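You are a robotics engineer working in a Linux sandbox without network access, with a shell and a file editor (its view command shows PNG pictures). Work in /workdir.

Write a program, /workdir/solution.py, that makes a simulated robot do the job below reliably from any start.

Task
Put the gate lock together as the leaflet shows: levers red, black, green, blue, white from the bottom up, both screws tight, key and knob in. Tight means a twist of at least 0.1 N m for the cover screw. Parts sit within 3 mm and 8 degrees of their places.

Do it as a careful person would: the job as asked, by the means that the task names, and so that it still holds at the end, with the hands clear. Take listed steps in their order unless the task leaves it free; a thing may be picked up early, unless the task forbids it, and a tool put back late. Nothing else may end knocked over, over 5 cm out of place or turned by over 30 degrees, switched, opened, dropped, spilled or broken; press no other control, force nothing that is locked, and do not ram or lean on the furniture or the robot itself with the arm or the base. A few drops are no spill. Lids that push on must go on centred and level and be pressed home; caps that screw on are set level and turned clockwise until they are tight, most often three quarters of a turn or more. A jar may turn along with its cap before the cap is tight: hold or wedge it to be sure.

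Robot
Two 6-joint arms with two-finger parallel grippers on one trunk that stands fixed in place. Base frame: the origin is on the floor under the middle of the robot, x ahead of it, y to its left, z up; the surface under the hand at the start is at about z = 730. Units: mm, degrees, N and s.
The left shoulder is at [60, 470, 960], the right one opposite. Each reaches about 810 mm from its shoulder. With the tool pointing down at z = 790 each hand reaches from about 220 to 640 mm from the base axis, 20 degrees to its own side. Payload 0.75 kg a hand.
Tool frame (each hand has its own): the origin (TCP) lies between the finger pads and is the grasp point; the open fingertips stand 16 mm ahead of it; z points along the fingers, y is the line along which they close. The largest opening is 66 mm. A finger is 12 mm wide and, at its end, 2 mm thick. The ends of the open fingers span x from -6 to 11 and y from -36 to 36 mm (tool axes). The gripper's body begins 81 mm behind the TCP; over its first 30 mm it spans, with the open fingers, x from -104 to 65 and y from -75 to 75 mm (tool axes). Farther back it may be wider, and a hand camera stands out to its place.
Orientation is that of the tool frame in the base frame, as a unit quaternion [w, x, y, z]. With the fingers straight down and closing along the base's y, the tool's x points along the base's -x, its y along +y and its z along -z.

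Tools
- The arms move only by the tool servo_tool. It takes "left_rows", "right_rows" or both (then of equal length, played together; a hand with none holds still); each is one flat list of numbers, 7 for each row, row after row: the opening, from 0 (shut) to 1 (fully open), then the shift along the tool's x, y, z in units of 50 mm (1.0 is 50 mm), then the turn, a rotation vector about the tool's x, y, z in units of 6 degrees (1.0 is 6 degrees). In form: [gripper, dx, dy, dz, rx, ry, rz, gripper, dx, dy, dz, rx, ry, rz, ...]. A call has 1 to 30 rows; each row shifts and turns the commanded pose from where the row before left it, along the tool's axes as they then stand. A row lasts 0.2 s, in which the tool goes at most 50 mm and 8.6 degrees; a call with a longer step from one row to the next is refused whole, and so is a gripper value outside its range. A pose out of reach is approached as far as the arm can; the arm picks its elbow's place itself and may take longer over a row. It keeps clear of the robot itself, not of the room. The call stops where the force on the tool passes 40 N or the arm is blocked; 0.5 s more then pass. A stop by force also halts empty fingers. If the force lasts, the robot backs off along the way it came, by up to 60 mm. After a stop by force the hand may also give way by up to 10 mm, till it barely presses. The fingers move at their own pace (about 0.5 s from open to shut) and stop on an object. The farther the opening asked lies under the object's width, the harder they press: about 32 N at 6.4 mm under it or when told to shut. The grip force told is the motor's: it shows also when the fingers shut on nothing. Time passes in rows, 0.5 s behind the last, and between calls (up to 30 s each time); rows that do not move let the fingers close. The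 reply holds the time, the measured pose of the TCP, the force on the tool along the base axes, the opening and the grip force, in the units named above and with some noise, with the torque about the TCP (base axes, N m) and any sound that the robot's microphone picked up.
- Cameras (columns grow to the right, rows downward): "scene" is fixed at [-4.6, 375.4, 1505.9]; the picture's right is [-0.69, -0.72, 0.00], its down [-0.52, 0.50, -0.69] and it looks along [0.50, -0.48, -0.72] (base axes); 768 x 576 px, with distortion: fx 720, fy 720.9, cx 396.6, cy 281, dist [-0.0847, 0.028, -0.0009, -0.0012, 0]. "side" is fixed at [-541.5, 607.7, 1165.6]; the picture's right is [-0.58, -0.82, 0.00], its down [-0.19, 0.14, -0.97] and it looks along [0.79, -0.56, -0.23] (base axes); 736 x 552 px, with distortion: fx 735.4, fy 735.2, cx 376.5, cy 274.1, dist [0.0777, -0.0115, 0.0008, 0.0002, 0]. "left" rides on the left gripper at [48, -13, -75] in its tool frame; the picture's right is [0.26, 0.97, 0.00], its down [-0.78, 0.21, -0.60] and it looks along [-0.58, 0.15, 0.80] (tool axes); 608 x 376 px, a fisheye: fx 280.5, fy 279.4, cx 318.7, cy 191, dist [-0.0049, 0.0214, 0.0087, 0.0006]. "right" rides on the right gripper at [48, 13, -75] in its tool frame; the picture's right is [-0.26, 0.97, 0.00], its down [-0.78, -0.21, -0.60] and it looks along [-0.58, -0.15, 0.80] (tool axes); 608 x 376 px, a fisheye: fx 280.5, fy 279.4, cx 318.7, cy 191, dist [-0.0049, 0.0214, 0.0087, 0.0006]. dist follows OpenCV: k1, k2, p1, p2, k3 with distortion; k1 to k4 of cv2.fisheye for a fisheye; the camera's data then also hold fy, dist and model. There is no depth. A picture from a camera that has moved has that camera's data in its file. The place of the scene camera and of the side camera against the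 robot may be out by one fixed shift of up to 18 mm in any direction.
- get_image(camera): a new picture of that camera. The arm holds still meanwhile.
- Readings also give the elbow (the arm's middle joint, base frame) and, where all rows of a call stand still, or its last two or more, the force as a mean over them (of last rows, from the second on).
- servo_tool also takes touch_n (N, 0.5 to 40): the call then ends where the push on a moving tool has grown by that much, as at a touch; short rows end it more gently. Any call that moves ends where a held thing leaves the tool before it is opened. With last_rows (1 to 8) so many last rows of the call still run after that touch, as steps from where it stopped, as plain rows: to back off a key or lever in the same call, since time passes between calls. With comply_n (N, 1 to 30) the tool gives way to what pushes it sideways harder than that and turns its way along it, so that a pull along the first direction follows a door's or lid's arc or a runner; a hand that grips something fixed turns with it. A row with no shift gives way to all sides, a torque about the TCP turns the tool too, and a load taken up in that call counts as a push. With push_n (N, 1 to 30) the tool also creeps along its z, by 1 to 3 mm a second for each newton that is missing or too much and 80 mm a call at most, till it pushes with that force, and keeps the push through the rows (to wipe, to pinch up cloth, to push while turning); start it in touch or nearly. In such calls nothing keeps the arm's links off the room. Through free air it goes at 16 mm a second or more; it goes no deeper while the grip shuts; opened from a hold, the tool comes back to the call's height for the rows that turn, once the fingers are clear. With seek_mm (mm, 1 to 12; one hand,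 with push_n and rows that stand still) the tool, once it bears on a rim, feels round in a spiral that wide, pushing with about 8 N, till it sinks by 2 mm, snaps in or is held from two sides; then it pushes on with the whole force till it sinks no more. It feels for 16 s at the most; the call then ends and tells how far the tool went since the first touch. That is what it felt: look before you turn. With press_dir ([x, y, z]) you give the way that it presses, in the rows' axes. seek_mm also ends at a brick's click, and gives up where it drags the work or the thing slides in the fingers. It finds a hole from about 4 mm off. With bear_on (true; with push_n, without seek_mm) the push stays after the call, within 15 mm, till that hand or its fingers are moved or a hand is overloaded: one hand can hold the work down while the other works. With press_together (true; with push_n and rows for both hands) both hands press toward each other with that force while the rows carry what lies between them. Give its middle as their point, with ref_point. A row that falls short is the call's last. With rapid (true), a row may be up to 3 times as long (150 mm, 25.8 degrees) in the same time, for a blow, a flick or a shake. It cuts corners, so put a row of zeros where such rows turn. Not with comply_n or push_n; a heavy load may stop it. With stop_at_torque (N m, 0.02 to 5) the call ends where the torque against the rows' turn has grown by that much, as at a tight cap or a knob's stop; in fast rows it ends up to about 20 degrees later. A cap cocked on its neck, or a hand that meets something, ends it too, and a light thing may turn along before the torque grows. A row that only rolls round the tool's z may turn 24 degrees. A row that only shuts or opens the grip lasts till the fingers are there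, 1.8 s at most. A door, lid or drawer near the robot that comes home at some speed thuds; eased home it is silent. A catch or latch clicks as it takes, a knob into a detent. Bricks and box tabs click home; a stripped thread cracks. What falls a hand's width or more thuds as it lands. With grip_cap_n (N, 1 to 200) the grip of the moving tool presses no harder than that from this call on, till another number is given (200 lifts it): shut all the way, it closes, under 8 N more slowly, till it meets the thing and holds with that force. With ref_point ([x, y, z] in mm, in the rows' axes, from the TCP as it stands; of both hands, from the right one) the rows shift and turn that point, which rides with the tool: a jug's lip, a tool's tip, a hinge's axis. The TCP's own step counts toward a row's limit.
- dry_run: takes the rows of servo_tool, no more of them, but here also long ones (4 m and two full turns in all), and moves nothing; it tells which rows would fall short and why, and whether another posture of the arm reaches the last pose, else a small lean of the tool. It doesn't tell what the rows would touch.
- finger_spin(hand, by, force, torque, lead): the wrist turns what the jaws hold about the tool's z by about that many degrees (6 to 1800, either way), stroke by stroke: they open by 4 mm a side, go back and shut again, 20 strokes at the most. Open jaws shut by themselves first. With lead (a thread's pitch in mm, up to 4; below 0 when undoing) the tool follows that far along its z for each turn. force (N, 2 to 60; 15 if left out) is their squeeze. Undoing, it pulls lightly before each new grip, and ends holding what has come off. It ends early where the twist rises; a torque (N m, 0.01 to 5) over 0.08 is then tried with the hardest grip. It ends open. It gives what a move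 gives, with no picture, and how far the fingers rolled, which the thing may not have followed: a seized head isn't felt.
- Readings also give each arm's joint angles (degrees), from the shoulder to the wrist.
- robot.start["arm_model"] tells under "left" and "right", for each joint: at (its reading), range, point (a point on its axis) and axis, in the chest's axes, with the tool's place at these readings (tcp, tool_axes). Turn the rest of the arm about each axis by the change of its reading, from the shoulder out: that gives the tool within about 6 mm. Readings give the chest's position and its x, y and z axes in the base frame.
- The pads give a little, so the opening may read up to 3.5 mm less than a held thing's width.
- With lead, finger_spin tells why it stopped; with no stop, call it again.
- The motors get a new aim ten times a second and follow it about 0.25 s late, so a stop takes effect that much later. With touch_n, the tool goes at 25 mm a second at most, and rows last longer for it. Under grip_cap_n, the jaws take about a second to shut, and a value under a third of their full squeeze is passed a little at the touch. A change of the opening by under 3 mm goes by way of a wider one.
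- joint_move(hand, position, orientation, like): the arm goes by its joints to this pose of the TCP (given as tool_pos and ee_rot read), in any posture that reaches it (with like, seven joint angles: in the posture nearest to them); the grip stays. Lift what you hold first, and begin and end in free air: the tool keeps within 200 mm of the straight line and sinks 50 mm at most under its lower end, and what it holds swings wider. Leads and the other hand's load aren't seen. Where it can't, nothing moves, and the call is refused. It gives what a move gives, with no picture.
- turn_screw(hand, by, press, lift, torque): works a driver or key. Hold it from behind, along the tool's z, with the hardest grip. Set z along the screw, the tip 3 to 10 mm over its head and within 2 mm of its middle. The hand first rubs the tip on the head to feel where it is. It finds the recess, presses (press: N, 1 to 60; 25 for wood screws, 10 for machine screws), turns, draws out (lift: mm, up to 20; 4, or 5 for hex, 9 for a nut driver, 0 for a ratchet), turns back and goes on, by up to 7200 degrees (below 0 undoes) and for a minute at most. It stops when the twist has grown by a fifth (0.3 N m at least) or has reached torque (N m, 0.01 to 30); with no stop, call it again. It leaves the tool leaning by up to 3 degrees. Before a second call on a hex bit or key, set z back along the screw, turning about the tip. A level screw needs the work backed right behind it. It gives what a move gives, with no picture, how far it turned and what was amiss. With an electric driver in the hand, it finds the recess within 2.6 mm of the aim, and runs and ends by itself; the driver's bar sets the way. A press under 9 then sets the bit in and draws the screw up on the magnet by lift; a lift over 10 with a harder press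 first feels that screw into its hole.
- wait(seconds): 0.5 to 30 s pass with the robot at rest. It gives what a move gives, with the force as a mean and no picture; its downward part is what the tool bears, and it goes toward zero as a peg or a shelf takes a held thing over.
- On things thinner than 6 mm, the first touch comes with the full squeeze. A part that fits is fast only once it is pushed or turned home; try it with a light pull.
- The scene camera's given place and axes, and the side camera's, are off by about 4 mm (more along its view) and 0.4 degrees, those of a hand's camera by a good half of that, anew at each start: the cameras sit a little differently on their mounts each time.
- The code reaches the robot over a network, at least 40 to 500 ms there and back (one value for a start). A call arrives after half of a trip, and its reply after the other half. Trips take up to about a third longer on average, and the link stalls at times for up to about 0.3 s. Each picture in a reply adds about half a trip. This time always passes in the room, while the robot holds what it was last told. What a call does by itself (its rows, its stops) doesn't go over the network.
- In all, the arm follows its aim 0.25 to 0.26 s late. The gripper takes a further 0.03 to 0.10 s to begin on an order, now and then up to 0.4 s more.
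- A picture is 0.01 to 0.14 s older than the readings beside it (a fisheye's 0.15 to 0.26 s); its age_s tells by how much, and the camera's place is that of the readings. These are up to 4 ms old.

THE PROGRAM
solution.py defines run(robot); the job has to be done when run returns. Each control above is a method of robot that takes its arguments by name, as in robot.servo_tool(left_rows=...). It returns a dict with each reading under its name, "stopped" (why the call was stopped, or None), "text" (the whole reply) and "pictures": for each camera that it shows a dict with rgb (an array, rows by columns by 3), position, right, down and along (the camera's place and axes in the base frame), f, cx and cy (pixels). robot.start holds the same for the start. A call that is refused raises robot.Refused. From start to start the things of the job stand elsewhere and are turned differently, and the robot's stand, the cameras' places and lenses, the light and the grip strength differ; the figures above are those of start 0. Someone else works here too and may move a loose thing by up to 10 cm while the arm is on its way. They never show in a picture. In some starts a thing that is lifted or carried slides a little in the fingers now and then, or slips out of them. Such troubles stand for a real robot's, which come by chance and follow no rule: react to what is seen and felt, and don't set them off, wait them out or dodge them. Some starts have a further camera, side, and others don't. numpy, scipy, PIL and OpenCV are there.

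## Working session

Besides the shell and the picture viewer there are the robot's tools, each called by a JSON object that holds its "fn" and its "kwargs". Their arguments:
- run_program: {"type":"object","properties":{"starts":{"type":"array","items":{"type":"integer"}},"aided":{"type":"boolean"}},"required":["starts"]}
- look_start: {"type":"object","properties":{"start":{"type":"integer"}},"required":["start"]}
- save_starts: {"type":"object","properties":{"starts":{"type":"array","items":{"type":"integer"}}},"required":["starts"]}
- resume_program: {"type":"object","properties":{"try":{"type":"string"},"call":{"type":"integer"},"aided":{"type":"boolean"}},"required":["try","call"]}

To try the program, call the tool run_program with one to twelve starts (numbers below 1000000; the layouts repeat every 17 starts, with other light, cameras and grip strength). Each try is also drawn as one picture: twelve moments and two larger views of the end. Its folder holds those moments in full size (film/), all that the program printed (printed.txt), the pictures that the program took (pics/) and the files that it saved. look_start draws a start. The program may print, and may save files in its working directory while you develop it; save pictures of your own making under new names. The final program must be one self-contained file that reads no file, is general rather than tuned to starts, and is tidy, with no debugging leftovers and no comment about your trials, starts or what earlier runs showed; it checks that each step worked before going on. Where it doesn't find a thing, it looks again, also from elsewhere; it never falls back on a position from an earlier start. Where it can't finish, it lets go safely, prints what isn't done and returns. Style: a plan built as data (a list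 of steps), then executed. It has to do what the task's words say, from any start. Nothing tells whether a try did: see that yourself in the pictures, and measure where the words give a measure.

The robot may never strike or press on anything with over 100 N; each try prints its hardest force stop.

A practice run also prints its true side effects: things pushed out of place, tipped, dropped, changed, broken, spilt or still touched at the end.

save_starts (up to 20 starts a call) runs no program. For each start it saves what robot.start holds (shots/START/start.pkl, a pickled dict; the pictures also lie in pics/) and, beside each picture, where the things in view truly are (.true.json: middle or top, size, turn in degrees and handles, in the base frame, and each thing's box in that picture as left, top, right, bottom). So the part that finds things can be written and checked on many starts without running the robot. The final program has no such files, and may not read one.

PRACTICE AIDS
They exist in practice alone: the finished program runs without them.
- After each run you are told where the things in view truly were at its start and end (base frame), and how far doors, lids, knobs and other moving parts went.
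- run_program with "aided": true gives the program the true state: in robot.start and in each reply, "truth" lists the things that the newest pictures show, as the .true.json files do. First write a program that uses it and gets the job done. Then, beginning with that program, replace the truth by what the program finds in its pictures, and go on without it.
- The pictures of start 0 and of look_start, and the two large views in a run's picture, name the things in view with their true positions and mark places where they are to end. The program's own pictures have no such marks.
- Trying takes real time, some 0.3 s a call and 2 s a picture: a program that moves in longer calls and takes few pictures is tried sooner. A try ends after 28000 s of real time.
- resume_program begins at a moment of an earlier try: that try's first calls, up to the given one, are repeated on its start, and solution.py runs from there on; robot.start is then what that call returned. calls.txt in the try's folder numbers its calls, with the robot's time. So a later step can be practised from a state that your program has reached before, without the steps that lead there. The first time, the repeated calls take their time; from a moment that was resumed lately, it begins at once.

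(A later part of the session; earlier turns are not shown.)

```bash
cd /workdir; cat src/10_geometry.py src/50_arm.py src/55_calibration.py src/60_parts.py
```

```text
"""Put the gate lock together with two arms, guided by the hand cameras.

Every thing is a small solid model that is found by its colours and then fitted to the edges in a
picture. The same fits calibrate the arms. Poses are 4x4 matrices, in mm and degrees.
"""
import functools
import itertools
import math
import time
from dataclasses import dataclass, field, replace

import cv2
import numpy as np
from scipy.spatial.transform import Rotation

TABLE = 730.0


# ---------------------------------------------------------------- geometry

def frame(rotation=None, position=(0, 0, 0)):
    pose = np.eye(4)
    pose[:3, 3] = position
    if rotation is not None:
        pose[:3, :3] = rotation
    return pose


def shift(x=0, y=0, z=0):
    return frame(None, (x, y, z))


def turn(axis, degrees):
    i, j = {"x": (1, 2), "y": (2, 0), "z": (0, 1)}[axis]
    c, s = math.cos(math.radians(degrees)), math.sin(math.radians(degrees))
    pose = np.eye(4)
    pose[i, i], pose[i, j], pose[j, i], pose[j, j] = c, -s, s, c
    return pose


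def inv(pose):
    return frame(pose[:3, :3].T, -pose[:3, :3].T @ pose[:3, 3])


def apply(pose, points):
    return np.asarray(points, float) @ pose[:3, :3].T + pose[:3, 3]


def twist(x):
    """The pose for a shift and a rotation vector."""
    return frame(cv2.Rodrigues(np.radians(x[3:]))[0], x[:3])


def untwist(pose):
    return np.r_[pose[:3, 3], np.degrees(Rotation.from_matrix(pose[:3, :3]).as_rotvec())]


def adjoint(pose):
    """Carries small twists from the pose's own axes into those that it is given in."""
    rotation = pose[:3, :3]
    matrix = np.zeros((6, 6))
    matrix[:3, :3] = matrix[3:, 3:] = rotation
    matrix[:3, 3:] = np.radians(np.cross(pose[:3, 3], rotation.T).T)
    return matrix


def unit(vectors):
    return vectors / (np.linalg.norm(vectors, axis=-1, keepdims=True) + 1e-12)


def angle(a, b):
    return math.degrees(math.acos(np.clip(a @ b, -1, 1)))


def heading(pose):
    return math.degrees(math.atan2(pose[1, 0], pose[0, 0]))


def level(pose, height):
    return shift(*pose[:2, 3], height) @ turn("z", heading(pose))


def upright(tool):
    """The same pose of a hand, pointing straight down."""
    return level(tool @ inv(DOWN), tool[2, 3]) @ DOWN


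def raised(pose, by):
    return shift(z=by) @ pose


def swung(pose, point, degrees):
    """Turned about the upright axis through a point."""
    return shift(*point) @ turn("z", degrees) @ shift(*-point) @ pose


def rescale(value, low, high):
    """0 at low, 1 at high, clipped."""
    return np.clip((value - low) / (high - low), 0, 1)


UP = np.array([0.0, 0.0, 1.0])
DOWN = turn("y", 180)


# ---------------------------------------------------------------- kinematics

SHOULDERS = {"left": (60, 470, 960), "right": (60, -470, 960)}
UPPER_ARM, FOREARM, HAND, ELBOW_OFFSET = 305.9, 300.0, 199.8, 11.3
JOINT_LOW = np.array([-170, -100, 24, -115, 10, -170])
JOINT_HIGH = np.array([170, 70, 140, 115, 121, 170])
JOINT_AXES = (2, 1, 1, 2, 1, 2)
JOINT_SIGNS = {"left": (-1, 1, 1, -1, 1, -1), "right": (1, 1, 1, 1, 1, 1)}


def joint_frames(hand, q):
    """The frames of the six joints, then that of the tool."""
    links = (turn("z", q[0]), turn("y", q[1] + ELBOW_OFFSET),
             shift(z=UPPER_ARM) @ turn("y", q[2] - ELBOW_OFFSET), turn("z", q[3]),
             shift(z=FOREARM) @ turn("y", q[4]), turn("z", q[5]), shift(z=HAND))
    return list(itertools.accumulate(links, np.matmul, initial=shift(*SHOULDERS[hand])))[1:]


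def forward(hand, q):
    return joint_frames(hand, q)[-1]


def wrist_reach(hand, pose):
    """The wrist's place as seen from the shoulder."""
    return pose[:3, 3] - HAND * pose[:3, 2] - SHOULDERS[hand]


def bearing(hand, point):
    x, y, _ = point - SHOULDERS[hand]
    return math.degrees(math.atan2(y, x))


def reach(hand, point):
    return np.linalg.norm((point - SHOULDERS[hand])[:2])


def inverse(hand, pose):
    """Joint angles, elbow up; the arm is stretched toward a pose that lies too far."""
    wrist = wrist_reach(hand, pose)
    d = np.clip(np.linalg.norm(wrist), 50, UPPER_ARM + FOREARM - 1.7)
    base = math.degrees(math.atan2(wrist[1], wrist[0]))
    lean = angle(unit(wrist), UP)
    upper = lean - math.degrees(math.acos((UPPER_ARM**2 + d * d - FOREARM**2) / (2 * UPPER_ARM * d)))
    lower = lean + math.degrees(math.acos((FOREARM**2 + d * d - UPPER_ARM**2) / (2 * FOREARM * d)))
    m = (turn("z", base) @ turn("y", lower))[:3, :3].T @ pose[:3, :3]
    return np.array([base, upper - ELBOW_OFFSET, lower - upper + ELBOW_OFFSET,
                     math.degrees(math.atan2(m[1, 2], m[0, 2])), angle(m[:, 2], UP),
                     math.degrees(math.atan2(m[2, 1], -m[2, 0]))])


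def joint_margin(hand, pose):
    """How many degrees the nearest joint limit is off; below zero where the pose is out of reach."""
    q = inverse(hand, pose)
    return min(np.min(q - JOINT_LOW), np.min(JOINT_HIGH - q))


# ---------------------------------------------------------------- the arms

OPENING = 66.0
FINGERTIP = shift(3.8, 0, 16)      # the middle of the fingers' end edges, in the tool's axes
PADS = np.array([3.8, 0, 4])       # where the pads meet the screwdriver's handle
LIFTING_LIMIT = 1.58        # under a greater load the shoulder can hold and lower, but not lift
STILL = np.array([0.04, 0.03, 0.06, 0.06, 0.03, 0.1])      # smaller turns of the joints aren't attempted
# Unknown errors of an arm: joint zeros, give under load, the hand's seat and the shoulder's place.
ERROR_SIGMA = np.r_[1.5, 1.5, 1.5, 3, 3, 3, 0.01, 0.6, 0.6, 1, 1, 0.01, 0.4, 0.4, 0.4, 0.2, 0.2, 0.2, 2, 2, 3]


NO_PAYLOAD = 0.0, (0, 0, 0)


def joint_twists(hand, q, payload=NO_PAYLOAD):
    """The twist that a degree of each joint gives (6 x 6, base axes), and the load that each bears.

    The payload is a mass in kg and its place in the tool's axes.
    """
    frames = joint_frames(hand, q)
    axes = np.array([f[:3, k] for f, k in zip(frames, JOINT_AXES)])
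    places = np.array([f[:3, 3] for f in frames[:6]])
    masses = ((1, 0.35, places[2]), (3, 0.35, places[4]), (5, 0.8, apply(frames[6], (0, 0, -120))),
              (5, payload[0], apply(frames[6], payload[1])))
    levers = sum(mass * (np.arange(6) <= last)[:, None] * (place - places) for last, mass, place in masses)
    load = (levers[:, 0] * axes[:, 1] - levers[:, 1] * axes[:, 0]) / 600
    return np.r_[np.radians(np.cross(places, axes)).T, axes.T], load


class Lag:
    """A Kalman filter for how far the soft joints trail their aim.

    Its state: each joint's friction and sag, and the twist by which the robot's own aim lies off ours.
    """
    FRICTION = np.array([0.15, 0.21, 0.15, 0.11, 0.18, 0.1])
    LOADED_FRICTION = np.array([0.0, 0.57, 0.45, 0.4, 0.45, 0.0])
    SAG = np.array([0.0, 1.25, 0.7, 1.0, 1.0, 0.0])
    JITTER = np.repeat([0.35, 0.12], 3)

    def __init__(self, hand):
        self.hand, self.payload = hand, NO_PAYLOAD
        self.state = np.r_[np.ones(6), -self.SAG, np.zeros(6)]
        self.covariance = np.diag(np.repeat([0.15, 0.15, 0], 6) ** 2)

    def terms(self, q, direction):
        twists, load = joint_twists(self.hand, q, self.payload)
        friction = direction * (self.FRICTION + self.LOADED_FRICTION * np.abs(load))
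        steady = np.linalg.solve(twists.T @ twists + 1e-3 * np.eye(6), twists.T)
        return np.c_[np.diag(friction), np.diag(load), steady]

    def predict(self, q, direction):
        return np.clip(self.terms(q, direction) @ self.state, -5, 5)

    def take_up(self, payload):
        self.covariance[:12, :12] += np.eye(12) * (0.15 * (payload[0] - self.payload[0])) ** 2
        self.payload = payload

    def lose_aim(self, q):
        """The robot's aim is only known to within the joints' friction."""
        spread = joint_twists(self.hand, q)[0] * (0.15, 0.4, 0.3, 0.1, 0.15, 0.1)
        self.covariance[12:], self.covariance[:, 12:] = 0, 0
        self.covariance[12:, 12:] = spread @ spread.T

    def wander(self, pose, sigma):
        spread = adjoint(pose) * sigma
        self.covariance[12:, 12:] += spread @ spread.T

    def learn(self, q, direction, lag):
        """From the joints that were meant to move. Returns the twist by which our aim is to be set right."""
        terms, lag = self.terms(q, direction)[direction != 0], lag[direction != 0]
        jitter = terms[:, 12:] @ adjoint(forward(self.hand, q)) * self.JITTER
        spread = self.covariance @ terms.T
        gain = spread @ np.linalg.inv(terms @ spread + jitter @ jitter.T + 0.03**2 * np.eye(len(terms)))
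        self.state += gain @ np.clip(lag - terms @ self.state, -3, 3)
        self.covariance -= gain @ spread.T
        self.covariance = (self.covariance + self.covariance.T) / 2
        offset, self.state[12:] = self.state[12:].copy(), 0
        return twist(-offset)


class Arm:
    """One arm. Joint angles are as the readings tell them; poses are true ones, after calibration."""

    def __init__(self, robot, hand):
        self.robot, self.hand = robot, hand
        self.errors = np.zeros(len(ERROR_SIGMA))
        self.read(robot.start)
        self.given_mount = inv(forward(hand, self.q)) @ self.camera_pose(robot.start["pictures"][hand])
        self.mount = self.given_mount
        self.opening, self.held, self.held_width, self.as_gripped = OPENING, None, 0, None
        self.table_colour = None
        self.lag = Lag(hand)
        self.guess_aim()
        self.first_picture = Picture(self, robot.start["pictures"][hand])

    @staticmethod
    def camera_pose(data):
        axes = Rotation.from_matrix(np.array([data["right"], data["down"], data["along"]]).T)
        return frame(axes.as_matrix(), data["position"])

    def read(self, reply):
        """The joint readings are coarse; the tool's position refines them."""
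        q = np.delete(reply[self.hand + "_joint angles"], 2) * JOINT_SIGNS[self.hand]
        pose = forward(self.hand, q)
        slopes = (adjoint(shift(*-pose[:3, 3])) @ joint_twists(self.hand, q)[0])[:3]
        misfit = np.array(reply[self.hand + "_tool_pos"]) - pose[:3, 3]
        self.q = q + slopes.T @ np.linalg.solve(slopes @ slopes.T + 2 * np.eye(3), misfit)
        self.width = reply[self.hand + "_width"]
        self.force = np.array(reply[self.hand + "_force"])
        self.twist = -np.dot(reply[self.hand + "_wrist_torque"], pose[:3, 2])
        self.reply = reply

    def look(self):
        """A picture is older than its readings, so the arm first gets time to come to rest."""
        time.sleep(0.4)
        data = self.robot.get_image(camera=self.hand)["pictures"][self.hand]
        self.q = inverse(self.hand, self.camera_pose(data) @ inv(self.given_mount))
        return Picture(self, data)

    def true_pose(self, q):
        e = self.errors
        bent = q + e[:6] + e[6:12] * joint_twists(self.hand, q)[1]
        return shift(*e[18:]) @ forward(self.hand, bent) @ twist(e[12:18])

    def error_twists(self, q):
        """The twist of the tool that each of the errors gives, in base axes."""
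        twists, load = joint_twists(self.hand, q)
        return np.c_[twists, twists * load, adjoint(self.true_pose(q)), np.eye(6)[:, :3]]

    @property
    def pose(self):
        return self.true_pose(self.q)

    def joints(self, pose):
        e = self.errors
        bent = inverse(self.hand, shift(*-e[18:]) @ pose @ inv(twist(e[12:18])))
        return bent - e[:6] - e[6:12] * joint_twists(self.hand, bent - e[:6])[1]

    def load(self, pose, payload):
        return joint_twists(self.hand, self.joints(pose), payload)[1][1]

    def offset_to(self, pose):
        return pose[:3, 3] - self.pose[:3, 3]

    def aim_for(self, q):
        return q + self.lag.predict(q, self.direction)

    def guess_aim(self):
        """At the start and after a stop the arm has sunk from its aim until friction holds it."""
        self.direction = np.array([0, 0.9, 0.6, 0, 0, 0])
        self.lag.lose_aim(self.q)
        self.aim = self.aim_for(self.q)

    def row_count(self, start, goal, pace=49):
        step = untwist(inv(forward(self.hand, start)) @ forward(self.hand, goal))
        return step, max(1, math.ceil(max(np.linalg.norm(step[:3]) / pace, np.linalg.norm(step[3:]) / 8.5)))

    def rows_to(self, aim):
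        step, count = self.row_count(self.aim, aim)
        if count > 1:
            return [row for part in np.linspace(self.aim, aim, count + 1)[1:] for row in self.rows_to(part)]
        self.aim = aim
        self.lag.wander(forward(self.hand, aim), np.repeat([math.hypot(0.27, np.linalg.norm(step[:3]) / 90), 0.04], 3))
        return [np.r_[step[:3] / 50, step[3:] / 6]]

    def play(self, rows, **options):
        """Returns why the robot stopped, or None."""
        for k in range(0, len(rows), 30):
            flat = [float(value) for row in rows[k:k + 30] for value in (self.opening / OPENING, *row)]
            self.read(self.robot.servo_tool(**{self.hand + "_rows": flat}, **options))
            stopped = self.reply["stopped"]
            if stopped:
                break
        else:
            stopped = "the arm didn't follow" if np.abs(self.aim - self.q).max() > 12 else None
        if stopped:
            self.guess_aim()
        return stopped

    def send(self, aims, rest=0, **options):
        return self.play([row for aim in aims for row in self.rows_to(aim)] + [np.zeros(6)] * rest, **options)

    def roll(self, degrees, pace=24, **options):
        """Turn only the last joint."""
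        count = math.ceil(abs(degrees) / pace)
        self.aim = self.aim + np.eye(6)[5] * degrees
        self.lag.wander(self.pose, np.repeat([0.27, 0.04], 3) * math.sqrt(count))
        return self.play([np.eye(6)[5] * degrees / count / 6] * count, **options)

    def follow(self, path, pace=45, rest=0, free=True):
        """Go through joint angles at pace mm a row, taking up each joint's friction where it turns back.

        A move through free air also teaches how the joints lag.
        """
        q, aims, run = self.q, [], np.zeros(6)
        for goal in path:
            change = goal - q
            self.direction = np.sign(change) * (np.abs(change) > STILL)
            run = np.where(run * change > 0, run, 0) + change
            count = self.row_count(q, goal, pace)[1]
            aims += list(np.linspace(self.aim_for(q), self.aim_for(goal), count + 1)[1:])
            q = goal
        stopped = self.send(aims, rest)
        miss = np.linalg.norm((forward(self.hand, q) - forward(self.hand, self.q))[:3, 3])
        straining = self.direction[1] < 0 and self.load(self.pose, self.lag.payload) > LIFTING_LIMIT - 0.06
        if not stopped and (miss < 1.8 or free and not straining):
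            stuck = (run + self.q - q) * self.direction < 0.03
            correction = self.lag.learn(self.q, self.direction, self.aim - self.q + 0.08 * stuck * self.direction)
            self.aim = inverse(self.hand, correction @ forward(self.hand, self.aim))
        return stopped

    def line(self, *poses, **options):
        """Move along straight lines through the poses."""
        path, here = [], self.pose
        for pose in poses:
            step = untwist(inv(here) @ pose)
            count = max(1, math.ceil(np.linalg.norm(step[:3]) / 44))
            path += [self.joints(here @ twist(step * k / count)) for k in range(1, count + 1)]
            here = pose
        return self.follow(path, **options)

    def hold(self, thing, width=0):
        self.held, self.held_width, self.as_gripped = thing, width, thing and thing.local
        self.lag.take_up(NO_PAYLOAD if thing is None else thing.payload(thing.local))

    def grip(self, opening):
        self.opening = float(np.clip(opening, 0, OPENING))
        return self.send([], rest=1)

    def turn_screw(self, **options):
        self.read(self.robot.turn_screw(hand=self.hand, **options))
        self.guess_aim()
        return self.reply["text"]


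class Glide:
    """A way straight down for a point of the tool. A slight tilt fades out on it, so that no joint comes to stick."""
    BRISK = np.array([0.2, 0.3, 0.7, 0.5, 0.7])     # the least turns that the joints follow well
    RATE, TOP = 0.18, 22                            # degrees of tilt for each mm of height, up to this height

    def __init__(self, arm, goal, pivot=FINGERTIP):
        self.arm, self.pivot = arm, pivot[:3, 3]

        def briskness(tilt):
            self.tilt = tilt
            low, high, top = (arm.joints(self.above(goal, height)) for height in (0, 5, self.TOP))
            change = (low - high)[:5] / self.BRISK
            return min(change[1], *np.abs(change)) + min(0, *top - JOINT_LOW, *JOINT_HIGH - top)

        self.tilt = max(circle(0, 0, self.RATE, 16), key=briskness)

    def above(self, goal, height):
        point, tilt = apply(goal, self.pivot), min(height, self.TOP) * self.tilt
        return shift(*point + height * UP) @ twist(np.r_[0, 0, 0, tilt, 0]) @ shift(*-point) @ goal

    def offset(self, goal):
        return apply(goal, self.pivot) - apply(self.arm.pose, self.pivot)


# ---------------------------------------------------------------- calibration

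UNEXPLAINED = np.array([0.3, 0.3, 0.3, 0.2, 0.2, 0.2])   # what the arm's model leaves over, at the tool


def seat_camera(arm, pictures):
    """Find where the camera sits on the hand: the open fingers are what stays dark in all its pictures."""
    picture = Picture(arm, dict(pictures[0].data, rgb=np.max([picture.rgb for picture in pictures], 0)))
    guess = Guess(finger_pair(picture.width), picture.tool, picture.pose, (3, 3, 3, 0.2, 0.2, 0.2), behind_fingers=False)
    fits = [guess.refine([picture], np.r_[start, 0, 0, 0], (16, 12, 8, 5, 3, 2, 2))
            for start in itertools.product((-4.5, 0, 4.5), repeat=3)]
    arm.mount = inv(max(fits, key=lambda fit: fit.score).pose) @ picture.pose


@dataclass(eq=False)
class Landmark:
    """A thing while it lies level at a known height and isn't moved."""
    pose: np.ndarray


class Calibration:
    """Least squares over all sightings of landmarks, for the arms' errors and the landmarks' places."""

    def __init__(self, arms):
        self.arms, self.sightings = list(arms), []
        self.covariance = np.diag(np.tile(ERROR_SIGMA, len(self.arms)) ** 2)

    def columns(self, arm):
        return np.arange(len(ERROR_SIGMA)) + self.arms.index(arm) * len(ERROR_SIGMA)

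    def doubt(self, picture, pose):
        """How far off a thing at this pose may seem in the picture, in its own axes."""
        slopes = adjoint(inv(pose)) @ picture.arm.error_twists(picture.q)
        columns = self.columns(picture.arm)
        return np.sqrt(np.diag(slopes @ self.covariance[np.ix_(columns, columns)] @ slopes.T)
                       + adjoint(inv(pose) @ picture.tool) ** 2 @ UNEXPLAINED**2)

    def add(self, picture, landmark, fit):
        seen, information = inv(picture.tool) @ fit.pose, fit.information / 4
        carry = adjoint(seen)
        slack = carry.T @ np.diag(UNEXPLAINED**-2) @ carry
        weight = information - information @ np.linalg.solve(information + slack, information)
        self.sightings.append((picture.arm, picture.q, landmark, seen, weight))

    def solve(self, rounds=2):
        landmarks = list(dict.fromkeys(sighting[2] for sighting in self.sightings))
        count, level = len(self.covariance), [0, 1, 5]
        prior = np.r_[np.tile(ERROR_SIGMA, len(self.arms)) ** -2, np.full(3 * len(landmarks), 1e-4)]
        for _ in range(rounds):
            errors = np.concatenate([arm.errors for arm in self.arms] + [np.zeros(3 * len(landmarks))])
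            rows = []
            for arm, q, landmark, seen, weight in self.sightings:
                back = inv(landmark.pose)
                rows.append((np.r_[self.columns(arm), count + 3 * landmarks.index(landmark) + np.arange(3)],
                             np.c_[adjoint(back) @ arm.error_twists(q), -np.eye(6)[:, level]],
                             untwist(back @ arm.true_pose(q) @ seen), weight))
            step = None
            for _ in range(4):
                normal, gradient = np.diag(prior), prior * errors
                for columns, slopes, misfit, weight in rows:
                    left = np.zeros(6) if step is None else misfit + slopes @ step[columns]
                    weighted = slopes.T @ weight / (1 + left @ weight @ left / 12)
                    normal[np.ix_(columns, columns)] += weighted @ slopes
                    gradient[columns] += weighted @ misfit
                step = -np.linalg.solve(normal, gradient)
            for arm in self.arms:
                arm.errors = arm.errors + step[self.columns(arm)]
            for landmark, (x, y, yaw) in zip(landmarks, step[count:].reshape(-1, 3)):
                landmark.pose = landmark.pose @ shift(x, y) @ turn("z", yaw)
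        self.covariance = np.linalg.inv(normal)[:count, :count]


# ---------------------------------------------------------------- parts and how to hold them

ANY_TURN = tuple(range(0, 360, 15))
LEANS = (-20, -10, 0, 7, 14, 21, 28, 35, 42, 49, 56)


@dataclass(eq=False)
class Grasp:
    pose: np.ndarray    # of the tool, in the part's axes
    width: float
    cost: float = 0
    leeway: float = 0   # how much of the usual margins may be given up


def grasps(point, width, azimuths=(0, 180), leans=LEANS, depth=0, floor=0.0, best=5, cost=0):
    """Fingertips at a depth past a point of the part; at azimuth 0 they close along y and lean toward x."""
    x, y, z = point
    return [Grasp(shift(x, y, max(z, floor + 5 * abs(math.sin(math.radians(lean))))) @ turn("z", azimuth)
                  @ turn("y", -lean) @ DOWN @ shift(z=depth) @ inv(FINGERTIP), width,
                  cost + (abs(lean - best) / 25) ** 3)
            for azimuth in azimuths for lean in leans]


@dataclass(eq=False)
class Thing:
    name: str
    shape: Shape
    grasps: list = field(default_factory=list)
    turns: tuple = (0,)             # turns about its z that leave it the same
    rests: tuple = (frame(),)       # how it may stand on the table or on its stand
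    wobble: tuple = 0               # how far from such a rest it may be
    nearly_round: bool = False      # its turn shows only from close by
    plainness: float = 1.0          # how well its edges show, against those of other things
    mass: float = 0.0
    centre: tuple = (0, 0, 0)       # of its mass
    stand: object = None            # the thing that it may stick in
    holder: object = None           # the arm or the thing that carries it
    local: np.ndarray = None        # its pose on the holder, else in the base frame
    landmark: Landmark = None
    last_seen: np.ndarray = None    # where it was when it was lost
    misses: list = field(default_factory=list)      # the poses where a close look didn't bear it out
    home: np.ndarray = None         # where it was found
    turned: float = 0               # how far it was screwed in
    fitted: list = field(default_factory=list)      # the parts that were seated in it

    @property
    def pose(self):
        """None while it isn't known."""
        if self.holder is None:
            return self.local
        carrier = self.holder.pose
        return None if carrier is None else carrier @ self.local

    def put(self, pose, holder=None):
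        self.holder = holder
        self.local = pose if holder is None else inv(holder.pose) @ pose

    def lose(self):
        if self.pose is not None:
            self.last_seen = apply(self.pose, self.shape.middle)
        self.holder = self.local = self.landmark = None

    def pieces(self, pose):
        """The corners and the kind of each of its pieces, and of those of the parts in it."""
        return ([(apply(pose, rings.reshape(-1, 3)), kind) for rings, kind in self.shape.pieces]
                + [piece for part in self.fitted for piece in part.pieces(pose @ part.local)])

    def carries(self, other):
        return other is self or isinstance(other.holder, Thing) and self.carries(other.holder)

    def distance(self, a, b):
        return np.linalg.norm((apply(a, self.shape.middle) - apply(b, self.shape.middle))[:2])

    def ruled_out(self, pose):
        return sum(self.distance(pose, miss) < 10 for miss in self.misses) > 1

    def alike(self, a, b):
        """Whether two poses differ by less than a fit can make up for."""
        points = self.shape.corners
        return any(np.abs(apply(a, points) - apply(b @ turn("z", degrees), points)).max() < 8 + self.shape.radius / 8
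                   for degrees in self.turns)

    def payload(self, in_hand):
        return self.mass, apply(in_hand, self.centre)


LEVERS = {"red": (5.9, -2), "black": (1.4, -7), "green": (4.4, -4), "blue": (2.8, -8), "white": (7.3, -3)}


def lock_parts():
    """Everything that is looked for, the most striking first."""
    wall_grasps = [grasp for x in (-40, -20, 20, 40) for y in (-58, 58)
                   for grasp in grasps((x, y, 19), 4, leans=LEANS[:7])]
    lever_grasps = (grasps((12, 0, -1), 30, floor=-0.8)
                    + grasps((9.5, -3, 0), 41.1, (90, 270), LEANS[:-3], floor=-0.8, cost=2))
    key_grasps = grasps((0, 0, 68), 5.8, (90, 270), depth=-9, best=15) + grasps((0, 0, 68), 35.7, depth=4, cost=3)
    on_stand, block = (shift(z=14), frame()), Thing("key block", KEY_BLOCK, turns=(0, 180))
    return [
        Thing("case", CASE, wall_grasps),
        *(Thing(colour + " lever", lever(colour, *form), lever_grasps, rests=on_stand, mass=0.05, centre=(25, 0, 2))
          for colour, form in LEVERS.items()),
        Thing("cover", COVER, grasps((-18, 32, 4.5), 32, (210, 30), LEANS[:7], floor=3.4), rests=on_stand,
              wobble=(0, 0, 4, 4, 4, 0), mass=0.45),
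        Thing("bolt", BOLT, grasps((27.5, 0, 17), 25), mass=0.33, centre=(35, 0, 10)),
        Thing("latch", LATCH, grasps((37, 0, 17), 17.5), mass=0.2, centre=(17, 0, 9)),
        Thing("knob", KNOB, grasps((0, 0, 57), 46, range(0, 90, 15), depth=5, best=28), (0, 90, 180, 270),
              wobble=(0, 0, 4, 3, 3, 0), nearly_round=True, mass=0.3, centre=(0, 0, 55)),
        Thing("screwdriver", DRIVER, grasps((-66, 0, 0), 32, leans=range(-35, 36, 7), depth=12, best=0),
              rests=(DRIVER_REST,), wobble=(0, 0, 1, 0, 1, 0), mass=0.1, centre=(-30, 0, 0)),
        block,
        Thing("key", KEY, key_grasps, rests=(), wobble=(0, 0, 1, 2, 2, 0), mass=0.05, centre=(0, 0, 40), stand=block),
        Thing("follower", FOLLOWER, grasps((0, 0, 19), 20.4, ANY_TURN), nearly_round=True, mass=0.06),
        Thing("ring", RING, grasps((0, 0, 4), 18.4, (0,), floor=1.5), ANY_TURN),
        *(Thing(name, SCREW, grasps((0, 0, 21.5), 11, (0,), depth=6, best=10), ANY_TURN, plainness=0.6)
          for name in ("first screw", "second screw"))]


@functools.cache
def hand_points(width):
    """Points on the fingers and the gripper's body, for clearances."""
    tip, root = finger_pieces(1)[0][0][::-1]
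    outline = [np.r_[ring, (ring + np.roll(ring, 1, 0))[1::2] / 2] for ring in (tip, root)]
    finger = np.concatenate([outline[0] + (outline[1] - outline[0]) * d / 73
                             for d in (0, 3, 6, 9, 12, 16, 20, 25, 31, 38, 48, 60, 73)]) + (0, width / 2, 0)
    rail = itertools.product((-24, 24), range(-75, 76, 15), (-78,))
    cameras = [(x, y, z) for x, z in ((40, -80), (55, -73), (66, -85), (-45, -88), (-75, -108), (-112, -98))
               for y in (-26, -13, 0, 13, 26)]
    wrist = itertools.product((-30, 30), (-30, 0, 30), (-110, -140, -170, -200))
    return np.r_[finger, finger * (1, -1, 1), [*rail, *cameras, *wrist]]
```

```bash
cd /workdir; cat src/70_scene.py src/75_routes.py src/25_models.py
```

```text
# ---------------------------------------------------------------- the scene

FOUND = 0.3     # the least share of its edges that must show for a thing to count as found from afar
SEEN = 0.42     # the same from close by
SURE = 0.65     # the same where it isn't quite where it was expected


class Scene:
    """Where everything is, as far as the pictures have shown."""

    def __init__(self, arms):
        self.arms = arms
        self.calibration = Calibration(arms)
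        self.things = {thing.name: thing for thing in lock_parts()}
        self.clutter = None

    def solids(self, *but):
        return [(thing.shape, thing.pose) for thing in self.things.values()
                if thing.pose is not None and thing not in but]

    def obstacles(self, *but):
        """The clutter, and all but some things and what they carry."""
        left_out = [other for other in self.things.values() for thing in but if thing and thing.carries(other)]
        return self.solids(*left_out) + ([(self.clutter, frame())] if self.clutter else [])

    @staticmethod
    def clearance(points, solids, least):
        """The distance of the points from the solids, where it is less than the least so far."""
        for shape, pose in solids:
            local = apply(inv(pose), points)
            near = local[np.linalg.norm(local - shape.middle, axis=1) < shape.radius + max(least, 0) + 12]
            if len(near):
                least = min(least, shape.distance(near).min())
        return least

    def guess(self, thing, picture, slack):
        """A thing may be off by slack about its middle, and by what the calibration leaves open."""
        pose = thing.pose if thing.landmark is None else level(thing.pose, thing.landmark.pose[2, 3])
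        pivot = frame(pose[:3, :3] if pose[2, 2] > 0.9 else None, apply(pose, thing.shape.middle))
        sigma = np.hypot(self.calibration.doubt(picture, pivot), slack)
        return Guess(thing.shape, pose, pivot, sigma, self.solids(thing))

    def best_views(self, thing, pictures):
        """The pictures that show a fair part of a thing, each with the length of its edges."""
        solids = self.solids(thing)
        views = [(picture.outline(thing.shape, thing.pose, solids + picture.fingers())[3].sum(), picture)
                 for picture in pictures]
        most = max(length for length, _ in views)
        return sorted((view for view in views if view[0] > 0.2 * most), key=lambda view: -view[0])

    def candidates(self, thing, pictures, wanted):
        """Distinct poses worth a closer look: in its stand, and where the colours agree and there is room."""
        top, chosen = TABLE + thing.shape.corners[:, 2].max(), []
        solids = [(shape, pose) for shape, pose in self.solids() if pose[2, 3] < top]
        for agreement, pose in TopView(pictures, self.solids()).proposals(thing):
            if len(chosen) == 10 or chosen and agreement < 0.75 * chosen[0][0]:
                break
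            near = [other for _, other in chosen if thing.distance(pose, other) < thing.shape.radius]
            if (len(near) < 4 and not any(thing.alike(pose, other) for other in near) and wanted(pose)
                    and not thing.ruled_out(pose) and self.clearance(apply(pose, thing.shape.corners), solids, 0) > -4):
                chosen.append((agreement, pose))
        if thing.stand and thing.stand.pose is not None:
            chosen += [(1, thing.stand.pose @ turn("z", degrees) @ KEY_IN_BLOCK) for degrees in thing.stand.turns]
        return chosen

    def find(self, thing, pictures, wanted=lambda pose: True):
        """Look for a lost thing, and take the candidate that its colours and edges bear out best."""
        slack = np.hypot((2.5, 2.5, 0.3, 0.3, 0.3, yaw_step(thing.shape) / 3), thing.wobble)
        tried = []
        for agreement, pose in self.candidates(thing, pictures, wanted):
            thing.put(pose)
            views = self.best_views(thing, pictures)[:3]
            support = sum(self.guess(thing, picture, slack).search([picture], keep=2).support for _, picture in views)
            tried.append((support / (40 + sum(length for length, _ in views)), agreement, pose))
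        score, _, pose = max(tried, key=lambda entry: entry[0] * entry[1], default=(0, 0, None))
        thing.put(pose if score > FOUND else None)
        if score > FOUND:
            self.settle(thing, pictures, slack)
            if thing.home is None or thing.distance(thing.home, thing.pose) > 50:
                thing.home = thing.pose
        return score > FOUND

    def find_all(self, pictures):
        """The large things go first, to calibrate the arms; then everything is looked for in the sharper views."""
        for least in (60, 0):
            for thing in self.things.values():
                thing.lose()
            for thing in self.things.values():
                if thing.shape.radius > least:
                    self.find(thing, pictures, lambda pose: abs(pose[2, 3] - TABLE - thing.rests[0][2, 3]) < 1)
        self.clutter = Clutter(pictures, self.solids())

    def settle(self, thing, pictures, slack):
        """Fit a found thing in all pictures; a large one that lies level also calibrates the arms."""
        views, rest = [picture for _, picture in self.best_views(thing, pictures)], thing.pose
        steady = rest[2, 2] > 0.9 and not np.any(thing.wobble)
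        if not steady or thing.shape.radius < 30:
            thing.put(self.guess(thing, views[0], slack).search(views[:5]).pose)
            thing.landmark = Landmark(level(thing.pose, rest[2, 3])) if steady else None
            return
        thing.landmark = Landmark(rest)
        for picture in views:
            fit = self.guess(thing, picture, slack).search([picture])
            if fit.score > 0.5 and fit.support > 100:
                self.calibration.add(picture, thing.landmark, fit)
                self.calibration.solve(1)
                thing.put(thing.landmark.pose)
                for other in pictures:
                    other.update()
        for other in self.things.values():
            if other.landmark is not None and other.holder is None:
                other.put(other.landmark.pose)

    def see(self, thing, picture, slack=(2, 2, 0.6, 0.3, 0.3, 2), support=40):
        """Take a resting thing's pose from a picture, and improve the calibration with it."""
        fit = self.guess(thing, picture, slack).search_twice(picture, (6, 6, 0, 0, 0, 5))
        jumped = thing.distance(fit.pose, thing.pose) > 6
        if fit.score < thing.plainness * (SURE if jumped else SEEN) or fit.support < support:
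            return False
        seen = inv(picture.tool) @ fit.pose
        if thing.landmark is not None and fit.score > SEEN + 0.08:
            if thing.distance(fit.pose, thing.landmark.pose) > 3:
                thing.landmark = Landmark(level(fit.pose, thing.landmark.pose[2, 3]))
            self.calibration.add(picture, thing.landmark, fit)
            self.calibration.solve(1)
            picture.update()
        thing.put(picture.tool @ seen, thing.holder)
        return True

    def see_held(self, thing, picture):
        """Find how a part lies between the fingers; it may have slid or swung."""
        arm = picture.arm
        sway = np.repeat([1, np.clip(40 / thing.shape.radius, 1, 2.5)], 3)
        fit = Guess(thing.shape, picture.tool @ arm.as_gripped, picture.tool @ FINGERTIP, sway * (1, 0.4, 1, 1, 2, 1),
                    self.solids(thing)).search_twice(picture, (4, 0.3, 4, 2, 10, 2))
        if fit.score < thing.plainness * SEEN:
            return False
        if np.abs(untwist(inv(picture.tool @ arm.as_gripped) @ fit.pose)).max() > 3:
            arm.as_gripped = inv(picture.tool) @ fit.pose
        thing.put(fit.pose, arm)
        return True

    def see_swing(self, thing, picture):
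        """Find how far a held part has swung about the pads."""
        pads = picture.tool @ shift(*PADS)
        fits = [Guess(thing.shape, pads @ turn("y", degrees) @ shift(*-PADS) @ thing.local, pads, (2, 0.4, 2, 1, 4, 1),
                      self.solids(thing)).search([picture], 500, keep=1) for degrees in range(-140, 141, 10)]
        thing.put(max(fits, key=lambda fit: fit.support - 0.2 * fit.length).pose, picture.arm)
        picture.arm.hold(thing, picture.arm.held_width)

    def see_seated(self, thing, picture, seat):
        """Find how a part lies on its holder, which has just been fitted in this picture."""
        pose = thing.holder.pose @ seat
        fit = Guess(thing.shape, pose, pose @ shift(*thing.shape.middle), (2.5, 1, 0.3, 0.3, 0.3, 2),
                    self.solids(thing)).search_twice(picture, (3, 3, 4, 5, 5, 6), 0.12)
        if fit.score < thing.plainness * SEEN or fit.support < 25:
            return False
        thing.put(fit.pose, thing.holder)
        if thing.nearly_round:
            self.see_turn(thing, picture)
        return True

    def see_turn(self, thing, picture, within=180):
        """Find how a nearly round part is turned about its own axis."""
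        within = min(within, 180 // len(thing.turns))
        poses = [thing.pose @ turn("z", degrees) for degrees in sorted(range(-within, within, 9), key=abs)]
        fits = [Guess(thing.shape.square_parts, pose, pose @ shift(*thing.centre), (0.3, 0.3, 0.3, 0.7, 0.7, 6),
                      self.solids(thing)).refine([picture], reaches=(3, 2, 2)) for pose in poses]
        fits[0].support += 2
        thing.put(max(fits, key=lambda fit: fit.support - 0.2 * fit.length).pose, thing.holder)
        if thing.holder is picture.arm:
            picture.arm.as_gripped = thing.local


# ---------------------------------------------------------------- choosing hands, grasps and ways

HOVER = 40          # how far above its grasp a hand looks at a part
RELEASE = 5         # how much wider than the part the fingers open inside the case


def slant(tip):
    """The angle at which a tip stands off the tool's z, as seen from the pads."""
    return math.degrees(math.atan2(*(tip - PADS)[::2]))


class Setback(Exception):
    """A step didn't work this time."""


@dataclass
class Move:
    """One hand takes a part by a grasp and brings it to a pose."""
    arm: Arm
    grasp: Grasp
    start: np.ndarray
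    goal: np.ndarray
    cost: float
    final: bool


class Planner:
    def __init__(self, scene):
        self.scene = scene

    def pose_cost(self, arm, tool, grasp, payload, solids):
        """How awkward a hand's pose is; infinite where it is out of reach or has no room."""
        if np.linalg.norm(wrist_reach(arm.hand, tool)) > UPPER_ARM + FOREARM + 10:
            return math.inf
        qs = np.array([arm.joints(raised(tool, by)) for by in (0, HOVER)])
        margin = min((qs - JOINT_LOW).min(), (JOINT_HIGH - qs).min()) + grasp.leeway
        if margin < 1.5:
            return math.inf
        points = apply(raised(tool, 1.5), hand_points(grasp.width + RELEASE))
        if points[:, 2].min() < TABLE - grasp.leeway:
            return math.inf
        room = grasp.leeway + self.scene.clearance(points, solids, 10)
        overload = max(0, arm.load(tool, payload) + 0.04 - LIFTING_LIMIT)
        return math.inf if room < 0.3 else 8 / margin + 2 / room + (qs[0, 5] / 150) ** 2 + 30 * overload

    def holds(self, thing, pose, choices=None, without=None):
        """For each hand and grasp that can hold a part at a pose: the cost, and the best of its equal poses."""
        solids, found = self.scene.obstacles(thing, without), {}
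        poses = [pose @ turn("z", degrees) for degrees in thing.turns]
        for arm, grasp in choices or itertools.product(self.scene.arms, thing.grasps):
            payload = thing.payload(inv(grasp.pose))
            costs = [self.pose_cost(arm, pose @ grasp.pose, grasp, payload, solids) for pose in poses]
            if min(costs) < math.inf:
                found[arm, grasp] = min(costs) + grasp.cost / 2, poses[int(np.argmin(costs))]
        return dict(sorted(found.items(), key=lambda item: item[1][0]))

    def first_holds(self, thing):
        """How a part can be taken where it is; if it is in a hand already, that hold alone."""
        if isinstance(thing.holder, Arm):
            return {(thing.holder, Grasp(inv(thing.local), thing.holder.held_width, leeway=2.5)): (0, thing.pose)}
        return self.holds(thing, thing.pose)

    @staticmethod
    def join(starts, goals, final=False):
        moves = [Move(*key, start, goals[key][1], cost + goals[key][0], final)
                 for key, (cost, start) in starts.items() if key in goals]
        return min(moves, key=lambda move: move.cost, default=None)

    def room(self, thing):
        """A map of how much bare table there is around each place, for a part."""
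        return gaps(~self.scene.clutter.bare | footprints(self.scene.solids(thing)))

    def free_spots(self, thing):
        """Level poses of a part on the bare table, roomy ones between the arms first."""
        room, spots = self.room(thing), []
        outline = thing.shape.points[::len(thing.shape.points) // 80 + 1]
        for x, y, yaw in itertools.product(range(270, 580, 25), range(-600, 351, 25),
                                           range(0, 360 // len(thing.turns), 45)):
            pose = shift(x, y, TABLE) @ turn("z", yaw) @ shift(*-thing.shape.middle[:2])
            gap = min(45, look_up(room, apply(pose, outline)).min())
            if gap > 16:
                spots.append((math.hypot(x - 360, 1.5 * y) - 4 * gap, pose))
        return [pose for _, pose in sorted(spots, key=lambda spot: spot[0])]

    def next_move(self, thing, goal):
        """The move to the goal, or to a spot from which the part can be taken up in a better way."""
        starts = self.first_holds(thing)
        best = starts and self.join(starts, self.holds(thing, goal, list(starts)), True)
        if not starts or best and best.cost < 8:
            return best or None
        goals = self.holds(thing, goal)
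        spots = self.free_spots(thing) if goals else []
        if best:
            return self.by_way_of(thing, spots[:60], starts, goals, 5, best.cost - 4) or best
        return self.by_way_of(thing, spots, starts, goals, 5) or self.by_way_of(thing, spots, starts, goals, None)

    def by_way_of(self, thing, spots, starts, goals, choices, least=math.inf):
        """The move to the spot from which the part is best taken on, with so many of the best holds at each end."""
        best, chances = None, 60
        for spot in spots:
            first = self.join(starts, self.holds(thing, spot, list(starts)[:choices]))
            second = first and self.join(self.holds(thing, spot, list(goals)[:choices]), goals)
            if second and first.cost + second.cost < least:
                best, least = first, first.cost + second.cost
            chances -= best is not None
            if not chances:
                break
        return best

    def move_aside(self, thing, away_from=None):
        """The move of a part to a free spot."""
        starts = self.first_holds(thing)
        spots = [spot for spot in (self.free_spots(thing) if starts else [])
                 if away_from is None or thing.distance(spot, away_from) > thing.shape.radius + 60]
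        moves = (self.join(starts, self.holds(thing, spot, list(starts))) for spot in spots)
        return min(itertools.islice(filter(None, moves), 8), key=lambda move: move.cost, default=None)

    def blocker(self, thing):
        """A loose part without which the hands could get at this one."""
        loose = [other for other in self.scene.things.values()
                 if other is not thing and other.mass and other.holder is None and other.pose is not None
                 and other.shape is not DRIVER]
        for other in sorted(loose, key=lambda other: other.distance(other.pose, thing.pose))[:4]:
            if self.holds(thing, thing.pose, without=other):
                return other
        return None

    def slide(self, thing, cost, limit):
        """The cheapest shift of a thing over the table that runs into nothing and keeps it near its home."""
        points, solids = apply(thing.pose, thing.shape.points[::5]), self.scene.obstacles(thing)
        least, steps = self.scene.clearance(points, solids, 6) - 0.5, [np.zeros(3)]
        for x, y in circle(0, 0, 1, 24):
            for step in np.outer(np.arange(4, 100, 4), (x, y, 0)):
                if self.scene.clearance(points + step, solids, 6) < least:
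                    break
                if thing.distance(shift(*step) @ thing.pose, thing.home) < limit:
                    steps.append(step)
        return min(steps, key=lambda step: cost(step) + 0.1 * np.linalg.norm(step))

    def viewpoints(self, arm, point):
        """Poses from which a hand's camera looks down on a place from three sides."""
        for yaw in bearing(arm.hand, point) + np.array([-40, 40, 0]):
            poses = [shift(*point[:2], TABLE) @ turn("z", yaw) @ turn("y", lean) @ DOWN @ shift(25, 0, -210)
                     for lean in (15, 0, -15, -30, -40)]
            yield from [pose for pose in poses if joint_margin(arm.hand, pose) > 5 and pose[0, 3] < 560][:1]

    def driver_arm(self):
        """The arm that is best placed to raise the screwdriver and to work on the case."""
        case, driver = self.scene.things["case"], self.scene.things["screwdriver"]
        return min(self.scene.arms, key=lambda arm: reach(arm.hand, case.pose[:3, 3])
                   + reach(arm.hand, apply(driver.home, DRIVER_TIP)))

    @staticmethod
    def over_screw(arm, head, tip):
        """The hand's pose with the screwdriver's tip on a screw's head, as upright as the arm's reach allows."""
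        for lean in range(13):
            pose = shift(*head) @ turn("z", bearing(arm.hand, head)) @ turn("y", -lean) @ DOWN @ shift(*-tip)
            if arm.joints(raised(pose, 12))[2] > 27:
                return pose
        raise Setback("the screw is out of reach")

    @staticmethod
    def swing(tool, tip):
        """Poses that turn a hand upright over the origin, where the tip of the screwdriver in it stays."""
        length = np.linalg.norm(tip - PADS)
        start, end = slant(tip), slant(length * UP)
        lean = untwist(inv(tool) @ upright(tool))[3:]
        return [frame(tool[:3, :3]) @ twist(np.r_[0, 0, 0, k * lean])
                @ shift(*-PADS - apply(turn("y", start + k * (end - start)), (0, tip[1], length)))
                for k in np.linspace(0, 1, 2 + int(abs(end - start) / 7))]

    def straightening(self, arm, tip):
        """A swing on a bare spot of the table, all through which the screwdriver stands about upright."""
        path = self.swing(DOWN @ turn("y", np.clip(slant(tip), -6, 6) - slant(tip)), tip)
        room, solids, options = self.room(arm.held), self.scene.obstacles(arm.held), []
        for x, y in itertools.product(range(340, 560, 35), range(-540, 351, 35)):
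            if look_up(room, np.array([(x, y)]))[0] > 25 and 330 < reach(arm.hand, np.array([x, y, 0])) < 500:
                for yaw in range(0, 360, 20):
                    poses = [shift(x, y, TABLE) @ turn("z", yaw) @ pose for pose in path]
                    qs = np.unwrap([arm.joints(poses[k]) for k in (0, len(poses) // 2, -1)], axis=0, period=360)
                    margin = min((qs - JOINT_LOW).min(), (JOINT_HIGH - qs).min(), 25)
                    options.append((np.abs(qs[0] - arm.q).sum() / 40 - margin, margin, poses))
        for _, margin, poses in sorted(options, key=lambda option: option[0]):
            points = np.concatenate([apply(pose, hand_points(arm.width)) for pose in poses])
            if margin > 5 and np.abs(points[:, 0] - 430).max() < 210 and self.scene.clearance(points, solids, 25) > 24:
                return poses
        raise Setback("there is no room to raise the screwdriver")

    def route(self, arm, goal):
        """Joint angles that lead up, across and down to the goal, clear of everything."""
        points = hand_points(arm.width)[::3]
        if arm.held is not None:
            points = np.r_[points, apply(arm.held.local, arm.held.shape.points[::12])]
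        solids, ends = self.scene.obstacles(arm.held), (arm.pose, goal)
        lows = [apply(pose, points)[:, 2].min() for pose in ends]
        for height in range(50, 200, 15):
            tops = [raised(pose, max(0, TABLE + height - low)) for pose, low in zip(ends, lows)]
            across = np.linspace(*(arm.joints(pose) for pose in tops), 14)
            swept = np.concatenate([apply(arm.true_pose(q), points) for q in across])
            if self.scene.clearance(swept, solids, 15) > 14 and swept[:, 2].min() > TABLE + 25:
                break
        up, down = ([arm.joints(raised(pose, by)) for by in np.arange(0, top[2, 3] - pose[2, 3], 30)]
                    for pose, top in zip(ends, tops))
        return up[1:] + [across[0], across[-1]] + down[::-1]

    def peek(self, arm, pose, base):
        """A pose beside the given one, no heavier to hold, from which the base shows past the part in the hand."""
        def showing(tool):
            camera, points = tool @ arm.mount, apply(base.pose, base.shape.points[::4])
            x, y, z = apply(inv(camera), points).T
            seen = (np.abs(x) < 1.4 * z) & (np.abs(y) < 0.75 * z)
            for shape, place in [(arm.held.shape, tool @ arm.held.local), *finger_shadows(tool, arm.width)]:
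                seen &= ~shape.hides(apply(inv(place), camera[:3, 3]), apply(inv(place), points))
            return seen.sum()

        heaviest = max(LIFTING_LIMIT, arm.load(pose, arm.lag.payload) - 0.03)
        poses = [shift(x, y) @ pose for x, y in circle(0, 0, 110, 16)]
        return max((pose for pose in poses if joint_margin(arm.hand, pose) > 3
                    and arm.load(pose, arm.lag.payload) < heaviest), key=showing)


# The origin of each model lies in its bottom face. The case's x points to the end with the gaps.

CASE = Shape([
    (box(-85, 85, -60, -56, 0, 29), "dark"), (box(-85, 85, 56, 60, 0, 29), "dark"),
    (box(-85, -81, -56, 56, 0, 29), "dark"), (box(-81, 85, -56, 56, 0, 4), "dark"),
    (box(81, 85, -56, -16, 4, 29), "dark"), (box(81, 85, 12, 35, 4, 29), "dark"),
    (box(81, 85, 54.6, 56, 4, 29), "dark"),
    (rod(-68, 43, 7.6, 4, 29), "dark"), (rod(-68, 43, 2.6, 12, 29, 12), "pit"),
    (rod(66, -43, 7.6, 4, 29), "dark"), (rod(66, -43, 2.6, 12, 29, 12), "pit"),
    (lathe([(3.9, 4), (3.9, 35), (2.7, 37)], -40, -2), "dark"), (rod(2, -36, 1.9, 4, 27, 12), "dark"),
    (lathe([(3, 4), (3, 34.5), (1.8, 36.5)], 66, 23, 12), "dark"),
    (rod(-18, 32, 13.6, 4, 8.2, 24), "dark"), (rod(-18, 32, 10.4, 4, 8.2, 24), "pit"),
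    (box(-48, -44.7, 24.4, 55.5, 4, 14), "dark"), (box(10.5, 30, 41.7, 44.8, 4, 14), "dark")], 2.5)

BOLT = Shape([
    (box(22.2, 77.4, -12.5, 12.5, 0, 24.1), "steel"), (box(-78, 22.2, -11.6, 11.6, 0, 3.3), "steel"),
    (box(-74.4, -47.4, -5, 5, 0, 3.3), "hole"), (box(-20.6, -15.6, -2.8, 2.8, 3.3, 23.5), "steel")])

LATCH = Shape([
    (prism([(30.4, 0), (72, 0), (72, 4), (57.6, 23.9), (30.4, 23.9)], -8.75, 8.75)[..., [0, 2, 1]], "steel"),
    (box(-72.2, 30.4, 2, 9.2, 0, 11.2), "steel"), (box(-72.2, -64.3, -21.4, 2, 0, 17), "steel")])

RING = Shape([(rod(0, 0, 9.2, 0, 8.6, 20), "brass"), (rod(0, 0, 2.75, 0, 8.6, 12), "hole")], 1.0)

FOLLOWER = Shape([
    (rod(0, 0, 10.2, 0, 24.2, 24), "brass"), (box(-4.3, 4.3, -4.3, 4.3, 0, 24.2), "hole"),
    (box(-16.05, -8.4, -10.95, 10.95, 5.75, 16.45), "brass")], 1.2)

KEYHOLE = np.r_[np.roll(circle(2, -36.3, 6.1, 12), 2, 0)[:-1], [(-1.1, -54.5), (5.1, -54.5)]]
COVER = Shape([
    (box(-85, 85, -60, 60, 0, 2.6), "dark"), (lathe([(16, 2.6), (16, 9.3), (13.1, 12.7)], -18, 32, 24), "brass"),
    (rod(-18, 32, 6.05, 0, 12.7), "hole"), (prism(KEYHOLE, 0, 2.6), "hole"),
    (rod(-68, 43, 3.4, 0, 2.6, 12), "hole"), (rod(66, -43, 3.4, 0, 2.6, 12), "hole"),
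    (rod(-40, -2, 4.55, 0, 2.6, 12), "hole"), (rod(66, 23, 3.7, 0, 2.6, 12), "hole")])

SCREW = Shape([
    (lathe([(1.9, 0), (2.75, 1), (2.75, 20)], sides=12), "steel"),
    (lathe([(5.4, 20), (5.4, 22), (5.05, 23), (4.3, 23.7), (3, 24)]), "steel")], 0.8)

KEY = Shape([
    (rod(0, 68, 17.85, -2.9, 2.9, 24)[..., [2, 0, 1]], "steel"),
    (rod(0, 68, 13.2, -2.9, 2.9, 24)[..., [2, 0, 1]], "hole"),
    (rod(0, 0, 4.7, 0, 52.3), "steel"), (box(-1.75, 1.75, -16.2, -4.1, 0.8, 15), "steel")], 1.5)

KNOB = Shape([
    (box(-3.7, 3.7, -3.7, 3.7, -0.6, 31), "steel"), (rod(0, 0, 10.8, 31, 37, 20), "brass"), (rod(0, 0, 8, 37, 44), "brass"),
    (lathe([(11, 44), (17, 47), (20.9, 51), (23, 57), (22.2, 62), (19, 68), (10, 71.5), (2, 72.5)], sides=24), "brass")],
    1.5)

DRIVER = Shape([(lathe(profile, sides=sides)[..., [2, 0, 1]], kind) for profile, sides, kind in (
    ([(5.5, -102.5), (11.8, -99.5), (15.7, -94), (16, -86)], 20, "plastic"),
    ([(16, -86), (15.9, -55), (15.1, -40), (12.5, -25.4)], 20, "dark"),
    ([(12.5, -25.4), (12.2, -12), (12.9, -6), (10, -2), (6, 0)], 20, "plastic"),
    ([(2.7, 0), (2.7, 96), (1, 101)], 12, "shank"))], 2.5)
DRIVER_TIP = np.array([101.0, 0, 0])
DRIVER_REST = shift(z=12) @ turn("y", 4.6)

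KEY_BLOCK = Shape([(box(-100, 100, -27, 27, 0, 30), "wood")], 3)
KEY_IN_BLOCK = shift(-50, 0, 6)


def lever(colour, belly, gate):
    """The origin lies in the pivot hole; the belly and the gate in the window differ by colour."""
    low, high = gate - 3.6, gate + 3.6
    body = [(-11, -15), (22.3, -15), (34.1, -15 - belly), (50.1, -15 - belly), (61.5, -15), (66, -15), (66, 15),
            (-11, 15)]
    window = [(30.1, -11.6), (38, -11.6), (38, low), (48.1, low), (48.1, -11.6), (56, -11.6), (56, 5.7),
              (48.1, 5.7), (48.1, high), (38, high), (38, 5.7), (30.1, 5.7)]
    top = 3.6
    return Shape([(prism(body, 0, top), "brass"), (rod(0, 0, 4.6, 0, top), "hole"), (prism(window, 0, top), "hole"),
                  (box(8.1, 25.9, -15, 15, top, top + 0.05), colour)], 1.5)


def finger_pieces(side, grow=0.0):
    """One finger, its tip on the tool's middle plane: a wedge, a knuckle and a base."""
    g = grow
    wedge = np.array([[(22.8 + g, 7.3 - g, -57), (23.3 + g, 32.8 + g, -57), (-21.6 - g, 32.8 + g, -57),
                       (-27.6 - g, 7.3 - g, -57)],
                      [(8.8 + g, -g, 16 + g), (8.8 + g, 1.5 + g, 16 + g), (-1.2 - g, 1.5 + g, 16 + g),
                       (-1.2 - g, -g, 16 + g)]])
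    knuckle = rod(18.8, -49.9, 8.8 + g, 7.3 - g, 25.7 + g, 20)[..., [0, 2, 1]]
    window = np.array([[(2.5, 1.75 + y, -1.6), (11, 6.1 + y, -45), (-13.3, 6.1 + y, -45)] for y in (0.01, -0.01)])
    pieces = [(wedge, "dark"), (knuckle, "dark"), (box(-22, 23, 7, 34, -90, -57), "dark"), (window, "line")]
    return [(rings * (1, side, 1), kind) for rings, kind in pieces]


FINGERS = {side: Shape(finger_pieces(side), 1.5) for side in (-1, 1)}
FINGER_SHADOWS = {side: Shape(finger_pieces(side, 1.0)[:3], 50) for side in (-1, 1)}


def finger_shadows(tool, width):
    return [(FINGER_SHADOWS[side], tool @ shift(y=side * width / 2)) for side in (-1, 1)]


def finger_pair(width):
    """The edges of both fingers that stand out well in the hand's own picture."""
    shape = Shape([(rings + (0, side * width / 2, 0), kind) for side in (-1, 1) for rings, kind in finger_pieces(side)],
                  1.5)
    x, z = shape.points[:, 0], shape.points[:, 2]
    shape.lengths = shape.lengths * ((z > -36) | ((z > -50) & (x < -15)) | ((z > -57) & (x > 24)))
    return shape
```

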